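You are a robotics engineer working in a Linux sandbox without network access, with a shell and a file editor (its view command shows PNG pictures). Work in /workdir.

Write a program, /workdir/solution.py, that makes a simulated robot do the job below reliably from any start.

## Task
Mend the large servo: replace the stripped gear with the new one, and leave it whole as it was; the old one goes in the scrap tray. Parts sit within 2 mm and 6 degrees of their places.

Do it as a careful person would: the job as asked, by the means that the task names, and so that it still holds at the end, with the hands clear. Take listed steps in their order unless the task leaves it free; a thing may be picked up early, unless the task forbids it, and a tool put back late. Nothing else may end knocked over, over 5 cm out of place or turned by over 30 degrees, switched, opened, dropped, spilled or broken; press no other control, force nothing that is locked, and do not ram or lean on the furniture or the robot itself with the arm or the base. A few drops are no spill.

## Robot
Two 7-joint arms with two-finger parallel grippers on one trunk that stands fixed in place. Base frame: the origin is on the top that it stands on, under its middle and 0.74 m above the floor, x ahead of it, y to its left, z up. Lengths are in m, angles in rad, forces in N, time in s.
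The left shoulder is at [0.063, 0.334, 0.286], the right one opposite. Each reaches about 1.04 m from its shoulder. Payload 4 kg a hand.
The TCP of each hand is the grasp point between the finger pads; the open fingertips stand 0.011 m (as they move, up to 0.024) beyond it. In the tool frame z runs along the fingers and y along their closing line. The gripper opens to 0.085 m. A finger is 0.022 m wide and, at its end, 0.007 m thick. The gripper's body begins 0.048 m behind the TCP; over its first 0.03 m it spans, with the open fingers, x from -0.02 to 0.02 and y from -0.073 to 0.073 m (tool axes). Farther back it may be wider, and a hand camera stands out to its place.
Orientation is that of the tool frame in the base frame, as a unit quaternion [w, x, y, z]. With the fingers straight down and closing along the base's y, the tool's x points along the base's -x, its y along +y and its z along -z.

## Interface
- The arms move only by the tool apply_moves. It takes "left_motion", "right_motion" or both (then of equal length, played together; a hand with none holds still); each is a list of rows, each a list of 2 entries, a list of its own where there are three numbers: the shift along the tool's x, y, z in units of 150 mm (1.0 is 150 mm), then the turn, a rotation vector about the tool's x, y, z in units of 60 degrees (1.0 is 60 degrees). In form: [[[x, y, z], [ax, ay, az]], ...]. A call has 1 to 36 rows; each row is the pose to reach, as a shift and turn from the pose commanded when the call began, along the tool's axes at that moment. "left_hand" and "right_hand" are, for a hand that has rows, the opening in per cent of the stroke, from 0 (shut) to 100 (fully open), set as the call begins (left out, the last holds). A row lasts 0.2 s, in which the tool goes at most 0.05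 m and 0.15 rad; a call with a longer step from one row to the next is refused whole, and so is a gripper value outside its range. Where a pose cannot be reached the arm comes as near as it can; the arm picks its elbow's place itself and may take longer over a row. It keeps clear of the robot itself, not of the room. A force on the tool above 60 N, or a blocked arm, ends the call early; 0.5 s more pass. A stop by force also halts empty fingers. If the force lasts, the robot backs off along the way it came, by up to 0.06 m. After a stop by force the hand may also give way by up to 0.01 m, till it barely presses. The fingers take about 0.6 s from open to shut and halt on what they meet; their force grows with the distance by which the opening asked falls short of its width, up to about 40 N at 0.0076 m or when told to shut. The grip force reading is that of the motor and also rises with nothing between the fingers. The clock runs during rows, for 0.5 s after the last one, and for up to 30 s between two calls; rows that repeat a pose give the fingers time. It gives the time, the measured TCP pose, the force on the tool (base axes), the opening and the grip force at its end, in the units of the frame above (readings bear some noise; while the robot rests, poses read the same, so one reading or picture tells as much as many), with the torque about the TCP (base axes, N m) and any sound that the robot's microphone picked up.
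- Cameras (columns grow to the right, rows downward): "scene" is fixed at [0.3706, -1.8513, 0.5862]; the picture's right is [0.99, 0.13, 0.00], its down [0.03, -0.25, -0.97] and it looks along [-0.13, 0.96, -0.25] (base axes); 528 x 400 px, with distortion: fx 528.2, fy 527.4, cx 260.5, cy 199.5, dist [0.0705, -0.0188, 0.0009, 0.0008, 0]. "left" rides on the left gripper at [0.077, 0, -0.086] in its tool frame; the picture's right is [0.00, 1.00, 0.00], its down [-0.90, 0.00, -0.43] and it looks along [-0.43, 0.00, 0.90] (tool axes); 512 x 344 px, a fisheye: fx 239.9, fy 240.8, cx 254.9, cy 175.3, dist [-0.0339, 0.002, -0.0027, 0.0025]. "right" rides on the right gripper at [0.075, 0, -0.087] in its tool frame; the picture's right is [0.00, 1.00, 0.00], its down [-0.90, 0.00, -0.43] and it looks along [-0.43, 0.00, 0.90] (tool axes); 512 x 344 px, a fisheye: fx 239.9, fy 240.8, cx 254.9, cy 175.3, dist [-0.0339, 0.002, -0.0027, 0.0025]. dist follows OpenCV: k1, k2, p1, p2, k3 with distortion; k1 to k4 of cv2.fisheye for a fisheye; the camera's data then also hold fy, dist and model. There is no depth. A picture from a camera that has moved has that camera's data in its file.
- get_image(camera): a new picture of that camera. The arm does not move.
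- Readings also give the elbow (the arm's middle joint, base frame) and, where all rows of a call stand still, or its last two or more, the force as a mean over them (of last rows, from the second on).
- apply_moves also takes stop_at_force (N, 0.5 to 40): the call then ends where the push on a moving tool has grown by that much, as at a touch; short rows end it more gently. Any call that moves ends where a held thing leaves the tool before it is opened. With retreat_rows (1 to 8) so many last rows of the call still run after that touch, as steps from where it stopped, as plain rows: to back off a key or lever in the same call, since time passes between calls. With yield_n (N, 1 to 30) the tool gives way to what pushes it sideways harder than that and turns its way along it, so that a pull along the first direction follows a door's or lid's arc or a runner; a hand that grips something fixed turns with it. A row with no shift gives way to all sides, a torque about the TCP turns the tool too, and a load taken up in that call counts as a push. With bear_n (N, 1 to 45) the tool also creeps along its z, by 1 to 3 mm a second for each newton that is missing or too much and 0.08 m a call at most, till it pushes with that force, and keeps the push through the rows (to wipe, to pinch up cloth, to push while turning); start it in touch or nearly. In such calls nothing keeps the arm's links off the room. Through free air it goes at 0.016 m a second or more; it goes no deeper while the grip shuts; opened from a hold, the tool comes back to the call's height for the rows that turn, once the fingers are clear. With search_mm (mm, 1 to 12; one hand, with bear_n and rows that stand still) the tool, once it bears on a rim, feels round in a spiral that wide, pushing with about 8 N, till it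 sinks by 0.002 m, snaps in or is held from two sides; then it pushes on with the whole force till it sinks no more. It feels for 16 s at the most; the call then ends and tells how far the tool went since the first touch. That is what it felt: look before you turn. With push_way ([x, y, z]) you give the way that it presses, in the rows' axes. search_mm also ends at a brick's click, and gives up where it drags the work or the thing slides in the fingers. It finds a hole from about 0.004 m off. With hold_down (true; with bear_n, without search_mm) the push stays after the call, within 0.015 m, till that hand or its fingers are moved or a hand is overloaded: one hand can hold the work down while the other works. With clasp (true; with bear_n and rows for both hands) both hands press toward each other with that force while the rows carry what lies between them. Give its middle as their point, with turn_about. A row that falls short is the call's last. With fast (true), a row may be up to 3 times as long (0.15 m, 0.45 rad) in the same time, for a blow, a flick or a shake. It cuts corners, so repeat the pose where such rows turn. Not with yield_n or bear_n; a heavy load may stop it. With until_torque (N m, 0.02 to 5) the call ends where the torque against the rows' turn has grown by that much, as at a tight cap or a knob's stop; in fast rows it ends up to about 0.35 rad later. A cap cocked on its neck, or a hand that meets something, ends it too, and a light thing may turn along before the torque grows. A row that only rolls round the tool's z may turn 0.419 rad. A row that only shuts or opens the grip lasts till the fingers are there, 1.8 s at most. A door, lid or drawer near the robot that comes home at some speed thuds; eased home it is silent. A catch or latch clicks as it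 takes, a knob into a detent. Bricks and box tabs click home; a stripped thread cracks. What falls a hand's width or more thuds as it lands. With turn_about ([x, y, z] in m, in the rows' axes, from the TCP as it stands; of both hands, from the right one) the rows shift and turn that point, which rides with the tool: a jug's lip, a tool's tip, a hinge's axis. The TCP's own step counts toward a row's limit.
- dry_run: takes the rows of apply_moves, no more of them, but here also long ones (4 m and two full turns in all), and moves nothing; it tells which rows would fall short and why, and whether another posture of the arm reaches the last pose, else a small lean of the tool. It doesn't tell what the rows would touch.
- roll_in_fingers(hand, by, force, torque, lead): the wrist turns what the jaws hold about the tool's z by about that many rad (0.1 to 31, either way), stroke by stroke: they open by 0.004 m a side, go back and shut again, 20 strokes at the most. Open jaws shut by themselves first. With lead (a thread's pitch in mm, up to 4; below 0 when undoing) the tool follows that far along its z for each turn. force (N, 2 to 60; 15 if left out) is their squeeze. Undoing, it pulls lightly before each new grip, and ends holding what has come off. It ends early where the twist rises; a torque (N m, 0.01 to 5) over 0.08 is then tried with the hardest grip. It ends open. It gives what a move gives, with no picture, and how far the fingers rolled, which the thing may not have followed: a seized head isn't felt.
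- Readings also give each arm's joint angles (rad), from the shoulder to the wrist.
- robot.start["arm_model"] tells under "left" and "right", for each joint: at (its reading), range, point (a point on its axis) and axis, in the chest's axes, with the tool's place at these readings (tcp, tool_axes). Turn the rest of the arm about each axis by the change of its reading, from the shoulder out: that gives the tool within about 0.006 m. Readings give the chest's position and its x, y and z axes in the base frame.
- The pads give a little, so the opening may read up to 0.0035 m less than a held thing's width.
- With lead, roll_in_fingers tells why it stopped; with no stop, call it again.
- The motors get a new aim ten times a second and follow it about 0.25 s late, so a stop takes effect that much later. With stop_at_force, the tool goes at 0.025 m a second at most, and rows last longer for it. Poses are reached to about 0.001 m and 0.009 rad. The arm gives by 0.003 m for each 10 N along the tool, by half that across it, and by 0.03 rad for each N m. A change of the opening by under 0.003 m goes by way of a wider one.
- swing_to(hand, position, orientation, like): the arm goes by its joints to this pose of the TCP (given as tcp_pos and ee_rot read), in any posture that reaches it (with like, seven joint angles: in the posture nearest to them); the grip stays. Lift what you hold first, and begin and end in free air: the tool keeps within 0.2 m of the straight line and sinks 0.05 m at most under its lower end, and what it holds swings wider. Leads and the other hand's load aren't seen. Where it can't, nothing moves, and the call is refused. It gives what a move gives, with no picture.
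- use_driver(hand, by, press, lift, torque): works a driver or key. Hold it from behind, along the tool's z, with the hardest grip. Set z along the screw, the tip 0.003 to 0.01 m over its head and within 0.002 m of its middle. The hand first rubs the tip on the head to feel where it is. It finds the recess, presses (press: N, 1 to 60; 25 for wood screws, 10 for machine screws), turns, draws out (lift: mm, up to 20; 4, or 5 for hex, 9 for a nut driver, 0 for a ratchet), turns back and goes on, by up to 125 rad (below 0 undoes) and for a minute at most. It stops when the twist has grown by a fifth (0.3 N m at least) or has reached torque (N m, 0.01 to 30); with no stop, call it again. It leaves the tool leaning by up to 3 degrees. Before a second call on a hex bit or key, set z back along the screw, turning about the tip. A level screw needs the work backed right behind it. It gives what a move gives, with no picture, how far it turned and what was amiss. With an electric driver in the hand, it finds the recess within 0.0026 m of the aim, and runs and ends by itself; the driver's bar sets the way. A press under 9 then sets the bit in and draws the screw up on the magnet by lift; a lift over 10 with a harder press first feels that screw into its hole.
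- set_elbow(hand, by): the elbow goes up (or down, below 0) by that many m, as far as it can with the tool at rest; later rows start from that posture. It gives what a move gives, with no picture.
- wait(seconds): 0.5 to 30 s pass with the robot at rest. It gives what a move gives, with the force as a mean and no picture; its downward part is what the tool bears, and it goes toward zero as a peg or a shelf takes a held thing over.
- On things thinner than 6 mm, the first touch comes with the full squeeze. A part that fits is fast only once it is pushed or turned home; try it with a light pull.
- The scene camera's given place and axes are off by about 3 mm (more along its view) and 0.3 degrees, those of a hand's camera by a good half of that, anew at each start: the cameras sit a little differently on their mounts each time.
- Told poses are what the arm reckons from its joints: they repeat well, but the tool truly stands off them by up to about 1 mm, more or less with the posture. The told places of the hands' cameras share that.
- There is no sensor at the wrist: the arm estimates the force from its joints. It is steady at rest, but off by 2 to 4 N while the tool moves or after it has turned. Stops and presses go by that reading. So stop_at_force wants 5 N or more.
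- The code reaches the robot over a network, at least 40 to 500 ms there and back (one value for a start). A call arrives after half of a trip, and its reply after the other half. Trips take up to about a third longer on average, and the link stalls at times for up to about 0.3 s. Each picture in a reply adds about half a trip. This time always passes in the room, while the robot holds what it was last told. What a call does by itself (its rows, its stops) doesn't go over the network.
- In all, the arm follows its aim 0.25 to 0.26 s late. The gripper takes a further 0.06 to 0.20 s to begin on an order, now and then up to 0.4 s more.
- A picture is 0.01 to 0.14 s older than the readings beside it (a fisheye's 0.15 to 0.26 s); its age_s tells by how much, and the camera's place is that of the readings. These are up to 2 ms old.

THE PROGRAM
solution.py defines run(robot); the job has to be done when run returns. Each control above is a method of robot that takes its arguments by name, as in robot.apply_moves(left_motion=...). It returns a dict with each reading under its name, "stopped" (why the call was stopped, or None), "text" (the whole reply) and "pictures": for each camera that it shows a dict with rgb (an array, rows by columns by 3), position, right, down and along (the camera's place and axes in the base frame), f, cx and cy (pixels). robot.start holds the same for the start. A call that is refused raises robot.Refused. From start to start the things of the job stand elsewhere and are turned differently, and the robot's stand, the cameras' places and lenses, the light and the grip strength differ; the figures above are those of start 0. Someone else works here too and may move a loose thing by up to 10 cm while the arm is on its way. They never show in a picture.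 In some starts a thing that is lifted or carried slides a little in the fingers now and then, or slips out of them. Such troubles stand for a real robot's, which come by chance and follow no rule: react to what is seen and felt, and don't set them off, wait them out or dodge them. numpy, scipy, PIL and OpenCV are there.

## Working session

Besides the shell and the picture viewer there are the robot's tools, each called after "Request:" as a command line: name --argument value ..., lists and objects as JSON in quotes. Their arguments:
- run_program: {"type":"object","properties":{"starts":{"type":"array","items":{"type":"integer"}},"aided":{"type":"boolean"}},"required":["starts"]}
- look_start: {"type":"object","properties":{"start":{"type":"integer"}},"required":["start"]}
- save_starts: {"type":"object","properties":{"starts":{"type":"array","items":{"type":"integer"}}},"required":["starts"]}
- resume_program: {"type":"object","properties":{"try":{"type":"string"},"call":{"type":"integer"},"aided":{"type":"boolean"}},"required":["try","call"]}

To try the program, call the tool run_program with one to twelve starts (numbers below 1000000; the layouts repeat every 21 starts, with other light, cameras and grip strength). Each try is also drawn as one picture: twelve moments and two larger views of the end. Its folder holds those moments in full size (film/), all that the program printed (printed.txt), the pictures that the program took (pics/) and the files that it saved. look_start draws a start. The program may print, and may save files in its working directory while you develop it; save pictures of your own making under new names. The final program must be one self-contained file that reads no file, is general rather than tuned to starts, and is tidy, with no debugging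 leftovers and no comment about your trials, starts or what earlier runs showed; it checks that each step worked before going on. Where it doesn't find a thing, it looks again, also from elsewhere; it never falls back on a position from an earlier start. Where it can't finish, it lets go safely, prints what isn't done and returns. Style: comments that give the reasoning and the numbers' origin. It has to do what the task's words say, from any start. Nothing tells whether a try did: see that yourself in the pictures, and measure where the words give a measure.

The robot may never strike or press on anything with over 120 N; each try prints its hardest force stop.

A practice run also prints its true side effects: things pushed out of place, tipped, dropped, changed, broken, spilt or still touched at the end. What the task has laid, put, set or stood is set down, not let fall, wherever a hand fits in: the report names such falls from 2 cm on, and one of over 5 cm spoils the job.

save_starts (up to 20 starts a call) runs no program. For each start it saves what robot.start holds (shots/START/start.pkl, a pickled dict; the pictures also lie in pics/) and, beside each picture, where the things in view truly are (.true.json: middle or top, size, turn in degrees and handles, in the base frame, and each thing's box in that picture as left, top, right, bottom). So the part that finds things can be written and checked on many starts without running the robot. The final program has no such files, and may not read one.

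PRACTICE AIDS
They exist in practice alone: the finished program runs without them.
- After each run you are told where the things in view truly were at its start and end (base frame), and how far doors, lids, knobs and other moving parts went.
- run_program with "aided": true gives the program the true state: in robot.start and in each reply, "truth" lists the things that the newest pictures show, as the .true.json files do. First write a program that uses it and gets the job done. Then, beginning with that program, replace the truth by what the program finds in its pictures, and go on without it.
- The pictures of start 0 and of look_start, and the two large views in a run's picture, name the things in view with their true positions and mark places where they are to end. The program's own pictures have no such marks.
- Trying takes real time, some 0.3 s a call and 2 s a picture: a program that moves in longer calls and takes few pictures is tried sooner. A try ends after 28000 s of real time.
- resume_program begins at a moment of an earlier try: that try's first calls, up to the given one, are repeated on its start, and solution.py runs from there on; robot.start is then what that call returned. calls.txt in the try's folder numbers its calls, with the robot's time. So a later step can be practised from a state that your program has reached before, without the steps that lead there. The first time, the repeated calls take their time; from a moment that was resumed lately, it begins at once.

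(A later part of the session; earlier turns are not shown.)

```bash
cd /workdir && ls && wc -l dev/p*.py
```

```text
dev
keep
lay.py
pics
runs
shots
solution.py
start0
  125 dev/p1_geom.py
  105 dev/p2_parts.py
  264 dev/p3_vision.py
   98 dev/p4_bench.py
  465 dev/p5_motion.py
  282 dev/p6_scout.py
  464 dev/p7_job.py
   12 dev/pl.py
   15 dev/pm.py
    9 dev/probe.py
 1839 total
```

```bash
cd /workdir && cat dev/p1*.py dev/p2*.py
```

```text
"""Mend the large servo: put the new gear in place of the stripped one.

The order is the leaflet's: the drive wheel, the gear cover and the output gear come off and are
set on the bench, the stripped gear goes into the scrap tray, the new gear goes on its pin, and
the rest goes back in reverse.

Things are found by fitting their silhouettes to the hand cameras' pictures. The same pictures
give a map of the free air, and the arms move only within that. Parts are set down and seated by
touch, and are known to be fast by the sound of their snap. A step that fails a check is begun
again from a new look, which is also how a part is got back that has slipped or been moved.

Lengths are in m, angles in rad, and places in the base frame unless something else is said.
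"""
import contextlib
import copy
import itertools
from collections import namedtuple

import cv2
import numpy as np
from scipy import ndimage
from scipy.spatial.transform import Rotation

# ======================================================================
# Geometry
# ======================================================================

UP = np.array([0.0, 0.0, 1.0])
FINGERS_DOWN = np.diag([1.0, -1.0, -1.0])


def unit(v):
    return v / (np.linalg.norm(v, axis=-1, keepdims=True) + 1e-12)


def wrap(angle, period=2 * np.pi):
    return (angle + period / 2) % period - period / 2


def turn(rotvec):
    return Rotation.from_rotvec(rotvec).as_matrix()


def turn_of(matrix):
    return Rotation.from_matrix(matrix).as_rotvec()


def turn_z(angle):
    return turn(np.multiply.outer(angle, UP))


def turn_y(angle):
    return turn(np.multiply.outer(angle, [0.0, 1.0, 0.0]))


def tip_over(axis):
    """The shortest turn (a rotation vector) that takes the vertical to this axis."""
    return unit(np.cross(UP, axis)) * np.arccos(np.clip(axis[2], -1, 1))


def tool_down(yaw, lean=0.0):
    """Tool axes with the fingers down and the camera on the side that yaw names.

    A lean above 0 turns the tool about its closing line so that the camera rises.
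    """
    return turn_z(yaw) @ FINGERS_DOWN @ turn_y(lean)


def combinations(*choices):
    """All combinations of the choices, as one array for each."""
    return [np.array(column) for column in zip(*itertools.product(*choices))]


def all_round(count):
    return np.arange(count) * 2 * np.pi / count


def distance_to_segment(points, a, b):
    a, b = np.asarray(a, float), np.asarray(b, float)
    along = np.clip((points - a) @ (b - a) / ((b - a) @ (b - a)), 0, 1)
    return np.linalg.norm(points - a - along[..., None] * (b - a), axis=-1)


class Pose:
    """A place p and axes R (as columns), or a whole array of them."""

    def __init__(self, p, R=np.eye(3)):
        shape = np.broadcast_shapes(np.shape(p)[:-1], np.shape(R)[:-2])
        self.p = np.broadcast_to(p, shape + (3,)).astype(float)
        self.R = np.broadcast_to(R, shape + (3, 3)).astype(float)

    def __getitem__(self, index):
        return Pose(self.p[index], self.R[index])

    def __mul__(self, other):
        return Pose(self.apply(other.p), self.R @ other.R)

    def inverse(self):
        return Pose(-self.R.T @ self.p, self.R.T)

    def apply(self, points):
        return np.einsum("...ij,...j->...i", self.R, points) + self.p

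    def shifted(self, by):
        return Pose(self.p + by, self.R)

    def raised(self, by):
        return self.shifted(np.multiply.outer(by, UP))

    @property
    def axis(self):
        return self.R[..., 2]

    @property
    def tilt(self):
        return np.arccos(np.clip(self.R[..., 2, 2], -1, 1))

    @property
    def yaw(self):
        return np.arctan2(self.R[..., 1, 0], self.R[..., 0, 0])


def apart(a, b):
    """The distance between two poses, seen from above."""
    return np.linalg.norm((a.p - b.p)[..., :2], axis=-1)
# ======================================================================
# The things of the job (sizes measured in the hand cameras' pictures)
# ======================================================================

def cylinder(diameter, bottom, top, x=0.0):
    angles = np.arange(24) * np.pi / 12
    rim = diameter / 2 * np.c_[np.cos(angles), np.sin(angles)] + [x, 0]
    return np.vstack([np.c_[rim, np.full(24, z)] for z in (bottom, top)])


def box(length, width, bottom, top):
    return np.array(list(itertools.product((-length / 2, length / 2), (-width / 2, width / 2), (bottom, top))))


def rounded(length, width, radius, z):
    corners = box(length - 2 * radius, width - 2 * radius, 0, 0)[::2]
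    return np.vstack([corner + cylinder(2 * radius, z, z)[:24:2] for corner in corners])


class Thing:
    """Convex pieces of one colour, in a frame at the middle of its foot.

    hubs: pieces that can't be told by their colour.
    holes: those that show as dark dots, each as (x, z, diameter, +1 if it faces up or -1).
    """

    def __init__(self, name, colour, pieces, hubs=(), holes=()):
        self.name, self.colour, self.pieces, self.hubs, self._holes = name, colour, pieces, hubs, holes
        self.corners = np.vstack([*pieces, *hubs])
        self.solids = pieces             # what a hand has to keep out of
        self.radius = np.hypot(*self.corners[:, :2].T).max()
        self.half_width = self.corners[:, 1].max()
        self.round = self.radius < 1.05 * self.half_width
        widest = max(pieces, key=lambda piece: piece[:, 1].max())
        self.middle = widest[:, 2].mean() * UP
        self.pose = None                 # None while it is held, or it isn't known where it lies
        self.last_pose = None
        self.seated = False              # on the servo

    def lose(self):
        self.pose, self.last_pose, self.seated = None, self.pose, False

    @property
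    def holes(self):
        """On the servo a pin or the shaft fills them."""
        return () if self.seated else self._holes

    @property
    def place(self):
        return self.pose.apply(self.middle)


class Part(Thing):
    """A part of the servo.

    seat: its foot in the servo's frame.   grip: the width at which it is held upright.
    tips: the height on it that the fingertips stay above.
    engages: how far above its seat it meets the pin or shaft that guides it.
    snaps: it has to be pressed home.
    """

    def __init__(self, name, colour, pieces, seat, grip, tips, engages, snaps=False, **shape):
        super().__init__(name, colour, pieces, **shape)
        self.seat, self.grip, self.tips, self.engages = Pose(seat), grip, tips, engages
        self.snaps = snaps


# The servo's frame lies on the bench under the cover's middle, with x toward the wheel.
OUTPUT_X, MIDDLE_X, DECK = 0.016, -0.003, 0.052
TRAY_FLOOR = 0.004


def make_parts():
    """The wheel, the cover, the output gear, the stripped gear and the new gear."""
    middle_gear = dict(pieces=[cylinder(0.0245, 0, 0.006), cylinder(0.0105, 0.006, 0.016)],
                       holes=[(0, 0.016, 0.004, 1), (0, 0, 0.004, -1)],
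                       seat=(MIDDLE_X, 0, DECK), grip=0.01, tips=0.008, engages=0.016)
    return (Part("drive wheel", "yellow", [cylinder(0.015, 0, 0.0075), cylinder(0.028, 0.0075, 0.0155)],
                 holes=[(0, 0, 0.0075, -1)],
                 seat=(OUTPUT_X, 0, 0.078), grip=0.028, tips=0.005, engages=0.008, snaps=True),
            Part("gear cover", "red", [box(0.068, 0.036, 0, 0.0235), cylinder(0.015, 0.0235, 0.026, OUTPUT_X)],
                 holes=[(OUTPUT_X, 0.026, 0.009, 1)],
                 seat=(0, 0, 0.049), grip=0.036, tips=0.007, engages=0.017, snaps=True),
            Part("output gear", "yellow", [cylinder(0.0243, 0.0065, 0.0125), cylinder(0.008, 0.0125, 0.026),
                                           cylinder(0.0062, 0.026, 0.0335)],
                 hubs=[cylinder(0.011, 0, 0.0065)], seat=(OUTPUT_X, 0, DECK), grip=0.008, tips=0.0185, engages=0.012),
            Part("stripped gear", "plain", **middle_gear),
            Part("new gear", "plain", **middle_gear))


def make_servo():
    """What stays when it is stripped down: lugs, base plate, clamps, tabs, case and pins."""
    return Thing("servo", "blue",
                 [box(0.16, 0.023, 0, 0.006), box(0.12, 0.08, 0, 0.006), box(0.06, 0.052, 0, 0.024),
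                  box(0.088, 0.028, 0.032, 0.037), box(0.068, 0.036, 0, DECK), box(0.046, 0.006, DECK, 0.068)])


def make_tray():
    tray = Thing("scrap tray", "steel",
                 [np.vstack([rounded(0.092, 0.072, 0.01, 0.0), rounded(0.1, 0.08, 0.01, 0.024)])])
    tray.solids = [box(0.1, 0.08, 0, TRAY_FLOOR - 0.002)]
    for side in (-1, 1):
        tray.solids += [box(0.006, 0.08, 0, 0.024) + [side * 0.047, 0, 0],
                        box(0.1, 0.006, 0, 0.024) + [0, side * 0.037, 0]]
    return tray
```

```bash
cd /workdir && cat dev/p7*.py
```

```text
# ======================================================================
# The job
# ======================================================================

CLEARANCE = 0.02         # the fingers come down this much wider than what they take


def pinch(spot, yaws, leans, cants=0.0):
    """Tool poses that have the end of the pads over the spot, and their lowest corner at its height.

    The pads (22 mm wide) touch 4 mm from their end, and the more they lean the nearer to their
    low corner. A cant tips the closing line itself, and one open finger comes down by it.
    """
    aside = -0.007 * np.clip(leans / 0.6, -1, 1)
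    rise = (0.011 - np.abs(aside)) * np.abs(np.sin(leans)) + 0.004 * np.cos(leans) + 0.008 * np.abs(cants)
    touch = np.c_[aside, 0 * aside, np.full(len(aside), finger_reach(0.02) - 0.004)]
    axes = turn_z(yaws) @ turn(np.multiply.outer(cants, [1.0, 0.0, 0.0])) @ tool_down(0.0, leans)
    return (Pose(spot, axes) * Pose(-touch)).raised(rise)


def upright_grasps(part, any_way=False):
    """Tool poses, in the part's frame, that hold it as it goes on the servo.

    To be pressed home it is held within 20 degrees of its axis. Only to get it out of a tight
    place the hand may lean till the camera or the wrist nears the bench.
    """
    leans = np.arange(-4, 7) * 0.175 if any_way else np.arange(-2, 3) * 0.175
    yaws, leans, cants, along = combinations(all_round((48 if any_way else 24) if part.round else 2), leans,
                                             (0, 0.22, -0.22) if any_way else (0,),
                                             (0,) if part.round else (0, 0.012, -0.012))
    return pinch(np.outer(along, [1, 0, 0]) + (part.tips - 0.001 * any_way) * UP, yaws, leans, cants)


def level_grasps(part):
    """Grasps that close along a level line, for a part that has toppled or is hemmed in.
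    Gives for each of twelve lines the tool poses in the part's frame, their costs, and the width met."""
    R = part.pose.R
    square = np.cross(R[:, 2], UP) if part.round else R[:, np.argmin(np.abs(R[2, :2]))]
    height = max(part.place[2] - 0.006, lowest(part, part.pose) + 0.002, 0.002)
    for yaw in np.arctan2(square[1], square[0]) + all_round(24)[:12]:
        line = turn_z(yaw)[:, 1]
        span = (part.pose.apply(part.corners) - part.place) @ line
        yaws, leans = combinations((yaw, yaw + np.pi), np.linspace(-0.75, 1.2, 14))
        spot = np.r_[part.place[:2], height] + (span.max() + span.min()) / 2 * line
        grasps = part.pose.inverse() * pinch(spot, yaws, leans)
        # Held squarely across its axis, it is righted by a lean of the hand: by up to 100 degrees at
        # a time, so from upside down by way of its side. The cover stands safer on its long side.
        own = np.abs(line @ R)
        askew = np.arcsin(min(own[2], 1)) if part.round else np.arccos(min(own[:2].max(), 1)) + 0.2 * own[1]
        lean_needed = np.arccos(np.clip(grasps.R[:, 2] @ tool_down(0.0, 0.2)[2], -1, 1))
        yield grasps, 8 + 4 * lean_needed ** 2 + 2 * leans ** 2 + 20 * min(askew, 0.7), np.ptp(span)


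# Grasps of one width by one arm: tool poses in the part's frame, the ways that they are come at
# from, the poses that this begins at, and their efforts. sure: it is known how the part will be held.
Offer = namedtuple("Offer", "arm grasps ways hovers efforts width opening sure")


class Job:
    def __init__(self, robot):
        self.servo, self.tray = make_servo(), make_tray()
        self.wheel, self.cover, self.output, self.stripped, self.new = self.parts = make_parts()
        for part in self.parts[:4]:
            part.seated = True
        self.bench = Bench([self.servo, self.tray, *self.parts])
        self.link = Link(robot)
        left, right = self.arms = [Arm(self.link, name, self.bench) for name in ("left", "right")]
        left.other, right.other = right, left
        self.scout = Scout(self.link, self.bench, self.arms)
        self.groping = False             # a middle gear is being felt for on the deck
        self.over_tray = False           # the stripped gear has left the fingers over the tray

    @property
    def main(self):
        """The arm that does all work on the servo; the other one only fetches and carries."""
        return self.arms[0]

    @property
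    def holding(self):
        return any(arm.part is not None for arm in self.arms)

    def seat(self, part):
        return self.servo.pose * part.seat

    def seats(self, part):
        """What was taken off goes back turned as it was; the new gear may go on any way round."""
        return self.seat(part) * Pose(0 * UP, turn_z(all_round(24 if part is self.new else 1)))

    def over_servo(self, pose):
        return apart(pose, self.servo.pose) < 0.06 and pose.p[2] > 0.04

    # ---- choosing grasps

    def effort_at_seat(self, arm, part, tools, opening=None):
        # Held off its middle, a part is more easily twisted out of true.
        effort = arm.effort(tools, opening or part.grip + CLEARANCE, tips_fit=True) + 50 * apart(tools, self.seat(part))
        if part in (self.stripped, self.new):
            # The middle gear has the motor's pinion on one side and a pin on the other:
            # the fingers fit in only across the servo, within 15 degrees.
            effort[np.abs(tools.R[:, :, 1] @ self.servo.pose.R[:, 0]) > 0.27] = np.inf
        return effort

    def offer(self, arm, part, grasps, costs, width, clearance=CLEARANCE, sure=True):
        """From its seat a part is drawn straight up; elsewhere the hand comes and goes along its fingers."""
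        tools, opening = part.pose * grasps, min(width + clearance, STROKE)
        ways = np.where(part.seated, UP, -tools.axis)
        if part.seated:
            efforts = self.effort_at_seat(arm, part, tools, opening)
        else:
            efforts = arm.effort(tools, opening, ways) + 50 * apart(tools, part.pose)
        return Offer(arm, grasps, ways, tools.shifted(LIFT * ways), efforts + costs, width, opening, sure)

    def offers_to_move(self, arm, part):
        """All ways to get hold of the part."""
        grasps = upright_grasps(part, any_way=not part.seated)
        # With a lean or a cant, less of the pads lies on the part.
        costs = 6 * (np.pi - grasps.tilt) + 14 * np.abs(grasps.R[:, 2, 1])
        if self.groping:                 # just over the deck, and wide enough for a gear at its edge
            return [self.offer(arm, part, grasps.raised(0.002 - part.tips), costs, 0.036, sure=False)]
        if part.seated:
            return [self.offer(arm, part, grasps, costs, part.grip)]
        kinds = [(*kind, False) for kind in level_grasps(part)]
        if part.pose.tilt < 0.9:
            kinds.append((grasps, costs, part.grip, True))
        # Where room is short, the fingers make do with 4 mm a side.
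        return [self.offer(arm, part, grasps, costs + extra, width, clearance, sure)
                for grasps, costs, width, sure in kinds for clearance, extra in ((CLEARANCE, 0), (0.008, 3))]

    def offer_to_mount(self, part):
        """Grasps with which the main arm can both take it and seat it."""
        grasps = upright_grasps(part)
        self.bench.ignored = [other for other in self.parts if other.seated] + [part]     # those above will be off
        at_seat = np.min([self.effort_at_seat(self.main, part, seat * grasps) for seat in self.seats(part)], 0)
        self.bench.ignored = [part]
        if part is self.cover:
            # It is pushed over the shaft with 10 N; on a lever of over 20 mm that can tip it between the pads.
            at_seat += 2 * ramp(OUTPUT_X - grasps.p[:, 0], 0.02, 0.025)
        return self.offer(self.main, part, grasps, 2 * at_seat, part.grip)

    # ---- taking

    def locate(self, part):
        """Find the part again if it was lost."""
        self.bench.ignored = [part]
        if part.pose is not None:
            return
        seat = self.seat(part)
        over_servo = self.over_servo(part.last_pose)
        # A plain gear can't be told from the dark grey deck by its colour, so it is felt for there, once.
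        self.groping = over_servo and part.colour == "plain" and not self.groping
        if self.groping:
            part.pose, part.seated = seat, True
        elif over_servo and part.colour != "plain":
            part.pose = self.scout.inspect(part, seat.p - 0.003 * UP)
            part.seated = part.pose is not None and part.pose.tilt < 0.2 and apart(part.pose, seat) < 0.004
        if part.pose is None:
            self.scout.find_part(part, part.last_pose.p)

    def pick(self, part, offer):
        arm, on_servo = offer.arm, self.over_servo(part.pose)
        index = arm.travel_to_best(offer.hovers, offer.efforts, offer.opening, part.pose * offer.grasps)
        if index is None:
            raise Trouble(f"there is no clear way to the {part.name}")
        if part.seated:
            self.scout.look(arm)         # for a fresh sight of the free places
        elif not self.scout.confirm(arm, part):
            raise Trouble(f"the {part.name} is no longer where it was")
        tool = part.pose * offer.grasps[index]
        arm.slide(tool.shifted(0.03 * offer.ways[index]))
        arm.feel(0.03, force=10, step=0.005, way=offer.ways[index])
        amiss, leeway = None, 0.003 if offer.sure else 0.006
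        if np.linalg.norm(arm.measured.p - tool.p) > leeway:
            amiss = f"the fingers met something on their way to the {part.name}"
        else:
            arm.set_fingers(0)
            # The pads give, so the opening may read up to 3.5 mm less.
            if not max(offer.sure * (offer.width - 0.004), 0.005) < arm.width < offer.width + leeway:
                amiss = f"the fingers shut to {1000 * arm.width:.1f} mm, which isn't the {part.name}"
        arm.held = arm.measured.inverse() * part.pose
        arm.held = arm.held.shifted([0, -arm.held.apply(part.middle)[1], 0])     # the fingers centre it
        part.lose()
        if amiss:
            arm.set_fingers(offer.opening)
            raise Trouble(amiss)
        arm.part, arm.sure, self.groping = part, offer.sure, False
        if on_servo:                     # it may hang on the shaft or a pin
            arm.hover = arm.pose.raised(LIFT)
        arm.back_off()

    def take(self, part, arms):
        """Have the part in hand, if it can well be done by the first of these arms. Gives the arm."""
        for arm in arms:
            if arm.part is part:
                return arm
        self.locate(part)
        offers = [offer for arm in arms for offer in self.offers_to_move(arm, part)]
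        costs = [(offer.efforts + offer.arm.dislike(offer.hovers)).min() + 8 * arms.index(offer.arm)
                 for offer in offers]
        if not np.isfinite(min(costs)):
            part.lose()                  # new views may show more room round it
            raise Trouble(f"neither hand can get at the {part.name}")
        best = offers[np.argmin(costs)]
        self.pick(part, best)
        return best.arm

    # ---- putting

    def parking_spots(self, part, arms):
        """Places with room for the part and the fingers that were just seen bare and that these arms reach."""
        free = self.bench.headroom(GRID[:, :, None] + 0.008 * UP, np.zeros(1))[..., 0] > 0
        clear = CELL * ndimage.distance_transform_edt(free & np.any(self.scout.bare, 0))[::4, ::4]
        spots, clear = GRID[::4, ::4][clear > part.radius + 0.012], clear[clear > part.radius + 0.012]
        cost = 10 * np.linalg.norm(spots - self.servo.pose.p, axis=1) + 2 * ramp(clear - part.radius, 0.035, 0.012)
        best = np.argsort(cost)[:200]
        spots, cost = spots[best], cost[best]
        for arm in arms if len(spots) else ():
            reach = [np.isfinite(arm.effort(Pose(spots + 0.03 * UP, tool_down(yaw)), STROKE)) for yaw in all_round(4)]
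            cost += 10 * ramp(np.sum(reach, 0), 3, 0)
        best = np.argsort(cost)[:20]
        return spots[best], cost[best]

    def landings(self, arm, spots, costs):
        """Tool poses that set the held part down on one of the spots, as upright as can be, and their efforts."""
        part, held = arm.part, arm.held
        upright = np.arctan2(held.axis[0], -held.axis[2]) if abs(held.axis[1]) < 0.6 else 0.0
        leans = np.r_[np.linspace(np.clip(upright, -0.75, 1.3), 0, 6), -0.2, 0.2, -0.4, 0.4, 0.7]
        spot, yaw, lean = combinations(range(len(spots)), arm.pose.yaw + all_round(12), np.unique(leans.round(2)))
        axes = Pose(0 * UP, tool_down(yaw, lean))
        tips = fingertips(arm.width)
        bottom = np.minimum(axes[:, None].apply(held.apply(part.corners))[..., 2].min(1),
                            axes[:, None].apply(tips[:, :3])[..., 2].min(1) - 0.005)
        tools = axes.shifted(spots[spot] - axes.apply(held.apply(part.middle)) * [1, 1, 0]).raised(-bottom)
        efforts = arm.effort(tools, min(arm.width + CLEARANCE, STROKE), tips_fit=True)
        return tools, efforts + costs[spot] + 15 * np.abs(lean - upright)

    def lay_down(self, arm, spots, costs, into=None):
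        """Set the held part down by touch. False if none of the spots can be reached."""
        if not len(spots):
            return False
        tools, efforts = self.landings(arm, spots, costs)
        index = arm.travel_to_best(tools.raised(LIFT), efforts, onward=tools)
        if index is None:
            return False
        if into is not None and not self.scout.confirm(arm, into):
            raise Trouble(f"the {into.name} is no longer where it was")
        if not arm.feel(LIFT - 0.012, force=10, step=0.005):
            arm.feel(0.02)
        # An early touch may be another thing there; if it comes again, the part hangs lower than was thought.
        if arm.measured.p[2] > tools[index].p[2] + 0.014 and arm.sure:
            arm.sure = False
            raise Trouble(f"the {arm.part.name} met something above its place")
        part, pose = arm.part, arm.measured * arm.held
        part.pose = resting(part, pose.apply(part.middle) * [1, 1, 0], turn_z(pose.yaw))
        if into is not None or not arm.sure or max(pose.tilt, part.last_pose.tilt) > 0.25:
            part.lose()                  # only a look will tell how it has come to rest
        self.let_go(arm)
        return True

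    def let_go(self, arm):
        arm.part = None
        arm.set_fingers(arm.width + CLEARANCE / 2)
        arm.back_off()
        self.bench.ignored = []

    def park(self, arm, taker):
        if not self.lay_down(arm, *self.parking_spots(arm.part, {arm, taker})):
            self.scout.look_at(arm, self.servo.pose.p + 0.12 * UP, self.scout.views[-2:])
            raise Trouble(f"there is no free place for the {arm.part.name}")

    def insert(self, arm, part, goal):
        """Lower the held part onto its pin or shaft till it is home."""
        def height():
            return arm.measured.p[2] - goal.p[2]

        def home(within):
            return self.link.snaps > snaps if part.snaps else height() < within

        snaps = self.link.snaps
        arm.feel(LIFT - part.engages - 0.005, force=10, step=0.005)
        for _ in range(4):
            # The arm stops up to 1 mm off its aim, and reads that well.
            arm.slide(arm.pose.shifted((goal.p - arm.measured.p) * [1, 1, 0]))
            arm.feel(height() + 0.007)
            if home(0.0015):
                return
            arm.search()
            # Anywhere but on its pin a gear stands 12 mm or more too high. Less than that
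            # under the search's push means that it has slid down in the fingers.
            if home(0.007):
                return
            # The cover catches three times (on the shaft's tip, its shoulder and the deck's edge),
            # and feeling round drags it aside, so each time it starts from the middle again.
            arm.slide(goal.raised(height() + 0.003), 0.002)
        raise Trouble(f"the {part.name} doesn't go home")

    def press(self, part, spot):
        """Push on this spot of a seated part with shut fingers. 6 N snaps it home, if it isn't yet."""
        # The closing line lies across the servo, so that the fingers' backs keep off the wheel.
        yaws, leans = combinations(np.add.outer(all_round(2), (0, 0.26, -0.26, 0.52, -0.52)).ravel(),
                                   np.arange(-2, 3) * 0.175)
        tools = part.pose * pinch(np.array(spot), yaws, leans)
        for arm in self.arms:
            if arm.travel_to_best(tools.raised(LIFT), arm.effort(tools, 0.0, tips_fit=True), 0.0) is not None:
                if not arm.feel(LIFT - 0.008, force=10, step=0.005):
                    arm.feel(0.016, force=10)
                arm.back_off()
                return

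    # ---- the steps; each gives True once it is done, and is called again till then

    def find_servo(self):
        if self.servo.pose is None:
            self.scout.survey()
            self.scout.find_servo(self.servo, self.cover, self.wheel)
        efforts = [sum(self.effort_at_seat(arm, part, self.seat(part) * upright_grasps(part)).min()
                       for part in self.parts[:4]) for arm in self.arms]
        if not np.isfinite(min(efforts)):
            self.servo.lose()
            raise Trouble("neither arm can work on the servo")
        # Changing the arm costs new pictures, so the other one has to be clearly better.
        if efforts[1] + 2 < efforts[0]:
            self.arms.reverse()
        for part in self.parts[:4]:
            part.pose = self.seat(part)
        return True

    def measure_servo(self):
        self.scout.calibrate(self.main, self.servo, self.cover, self.wheel)
        for part in self.parts[:4]:
            part.pose = self.seat(part)
        return True

    def find_loose_things(self):
        views = self.scout.views
        if self.tray.pose is None:
            self.scout.find_tray(self.tray, self.servo.pose.p, views)
        self.scout.find_part(self.new, self.servo.pose.p, views)
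        return True

    def lay_ready(self, part):
        """Have the part stand on the bench, where the main arm can take it to its seat."""
        if not self.holding:
            self.locate(part)
            standing = part.pose.tilt < 0.01 and abs(part.pose.p[2]) < 0.001
            if standing and np.isfinite(self.offer_to_mount(part).efforts).any():
                return True
        self.park(self.take(part, self.arms), self.main)
        return False

    def scrap(self, part):
        if self.tray.pose is None:
            self.scout.find_tray(self.tray, self.tray.last_pose.p)
        if part.pose is None and not self.holding:
            self.over_tray |= apart(part.last_pose, self.tray.pose) < 0.08
            if self.over_tray and self.scout.sees_gear_in(self.tray):
                return True
        # Its floor measures 92 by 72 mm; the open fingers need 25 mm on either side.
        offsets = np.array(list(itertools.product((0, -0.02, 0.02), (0, -0.01, 0.01), [TRAY_FLOOR])))
        grasps = self.tray.pose.raised(TRAY_FLOOR) * upright_grasps(part)
        arms = sorted(self.arms, key=lambda arm: np.isinf(arm.effort(grasps, 0.03, tips_fit=True)).all())
        arm = self.take(part, arms)
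        if not self.lay_down(arm, self.tray.pose.apply(offsets), 100 * np.hypot(*offsets[:, :2].T), self.tray):
            self.park(arm, arm.other)
        return False

    def mount(self, part):
        # After a failed attempt the part is still in hand. It is then set down and taken anew,
        # which also puts it straight if it had slid in the fingers.
        if not self.lay_ready(part):
            return False
        arm = self.main
        self.pick(part, self.offer_to_mount(part))
        tools = self.seats(part) * arm.held.inverse()
        index = arm.travel_to_best(tools.raised(LIFT), self.effort_at_seat(arm, part, tools, arm.width + CLEARANCE / 2))
        if index is None:
            raise Trouble("there is no clear way to the servo")
        self.insert(arm, part, tools[index])
        part.pose, part.seated = self.seat(part), True
        self.let_go(arm)
        return True

    def make_fast(self):
        """The push on the wheel can spring the cover. All is fast once each pop has had its snap."""
        for part, spot in ((self.cover, (-0.02, 0, 0.0235)), (self.wheel, (0, 0, 0.0155))):
            self.press(part, spot)
            if self.link.snaps >= self.link.pops:
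                return True
        raise Trouble("the cover or the wheel was heard to come loose")

    def look_over(self):
        """The servo has to look as it did before it was opened."""
        views = self.scout.look_round(self.cover.place, 1)
        for part in (self.cover, self.wheel):
            if not views or agreement(views, part, self.seat(part)) < 0.45:
                raise Trouble(f"the {part.name} isn't seen in its place")
        return True

    def clear_away(self):
        """Set down whatever is still held, and take the hands away."""
        for arm in self.arms:
            if arm.part is not None and not self.lay_down(arm, *self.parking_spots(arm.part, [arm])):
                arm.hover = arm.pose     # with no free place in reach, it goes down by touch where it is
                arm.feel(arm.pose.p[2])
                self.let_go(arm)
        for arm in self.arms:
            arm.go_home()
        return True

    def persist(self, step, *parts):
        last = "it doesn't come to lie as it should"
        for arm in self.arms:
            arm.choice, arm.shunned = None, []
        for _ in range(12):
            try:
                for arm in self.arms:
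                    if arm.part is None and arm.width < 0.005:     # shut, maybe on a pin
                        arm.set_fingers(CLEARANCE)
                    arm.back_off()
                if step(*parts):
                    return
            except Missing:
                raise
            except Trouble as trouble:
                print(f"Trying again: {trouble}.")
                last = trouble
                for arm in self.arms:
                    arm.shun_last_choice()
        raise Trouble(last)

    def mend(self):
        """Gives a line for each thing that isn't done."""
        # Everything is found before the servo is opened. The rest follows the leaflet.
        steps = [("finding the servo", self.find_servo),
                 ("measuring the servo's place", self.measure_servo),
                 ("finding the tray and the new gear", self.find_loose_things)]
        steps += [(f"taking off the {part.name}", self.lay_ready, part) for part in self.parts[:3]]
        scrapping = ("putting the stripped gear in the tray", self.scrap, self.stripped)
        steps += [scrapping]
        steps += [(f"fitting the {part.name}", self.mount, part) for part in (self.new, *self.parts[2::-1])]
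        # At the end the tray is looked into once more, and the old gear fetched if it isn't there.
        steps += [("pressing all home", self.make_fast), ("looking the servo over", self.look_over), scrapping]
        undone = []
        while steps and not undone:
            what, step, *parts = steps.pop(0)
            try:
                self.persist(step, *parts)
            except Trouble as trouble:
                # An old gear that is off its pin but lost is no reason to leave the servo open.
                if not (steps and step == self.scrap and isinstance(trouble, Missing)):
                    undone.append(f"{what} ({trouble})")
        undone += [what for what, *_ in steps]
        try:
            self.persist(self.clear_away)
        except Trouble as trouble:
            undone.append(f"taking the hands away ({trouble})")
        return undone


def run(robot):
    undone = Job(robot).mend()
    for line in undone:
        print(f"Not done: {line}.")
    if not undone:
        print("The servo is mended, and the stripped gear lies in the scrap tray.")
```

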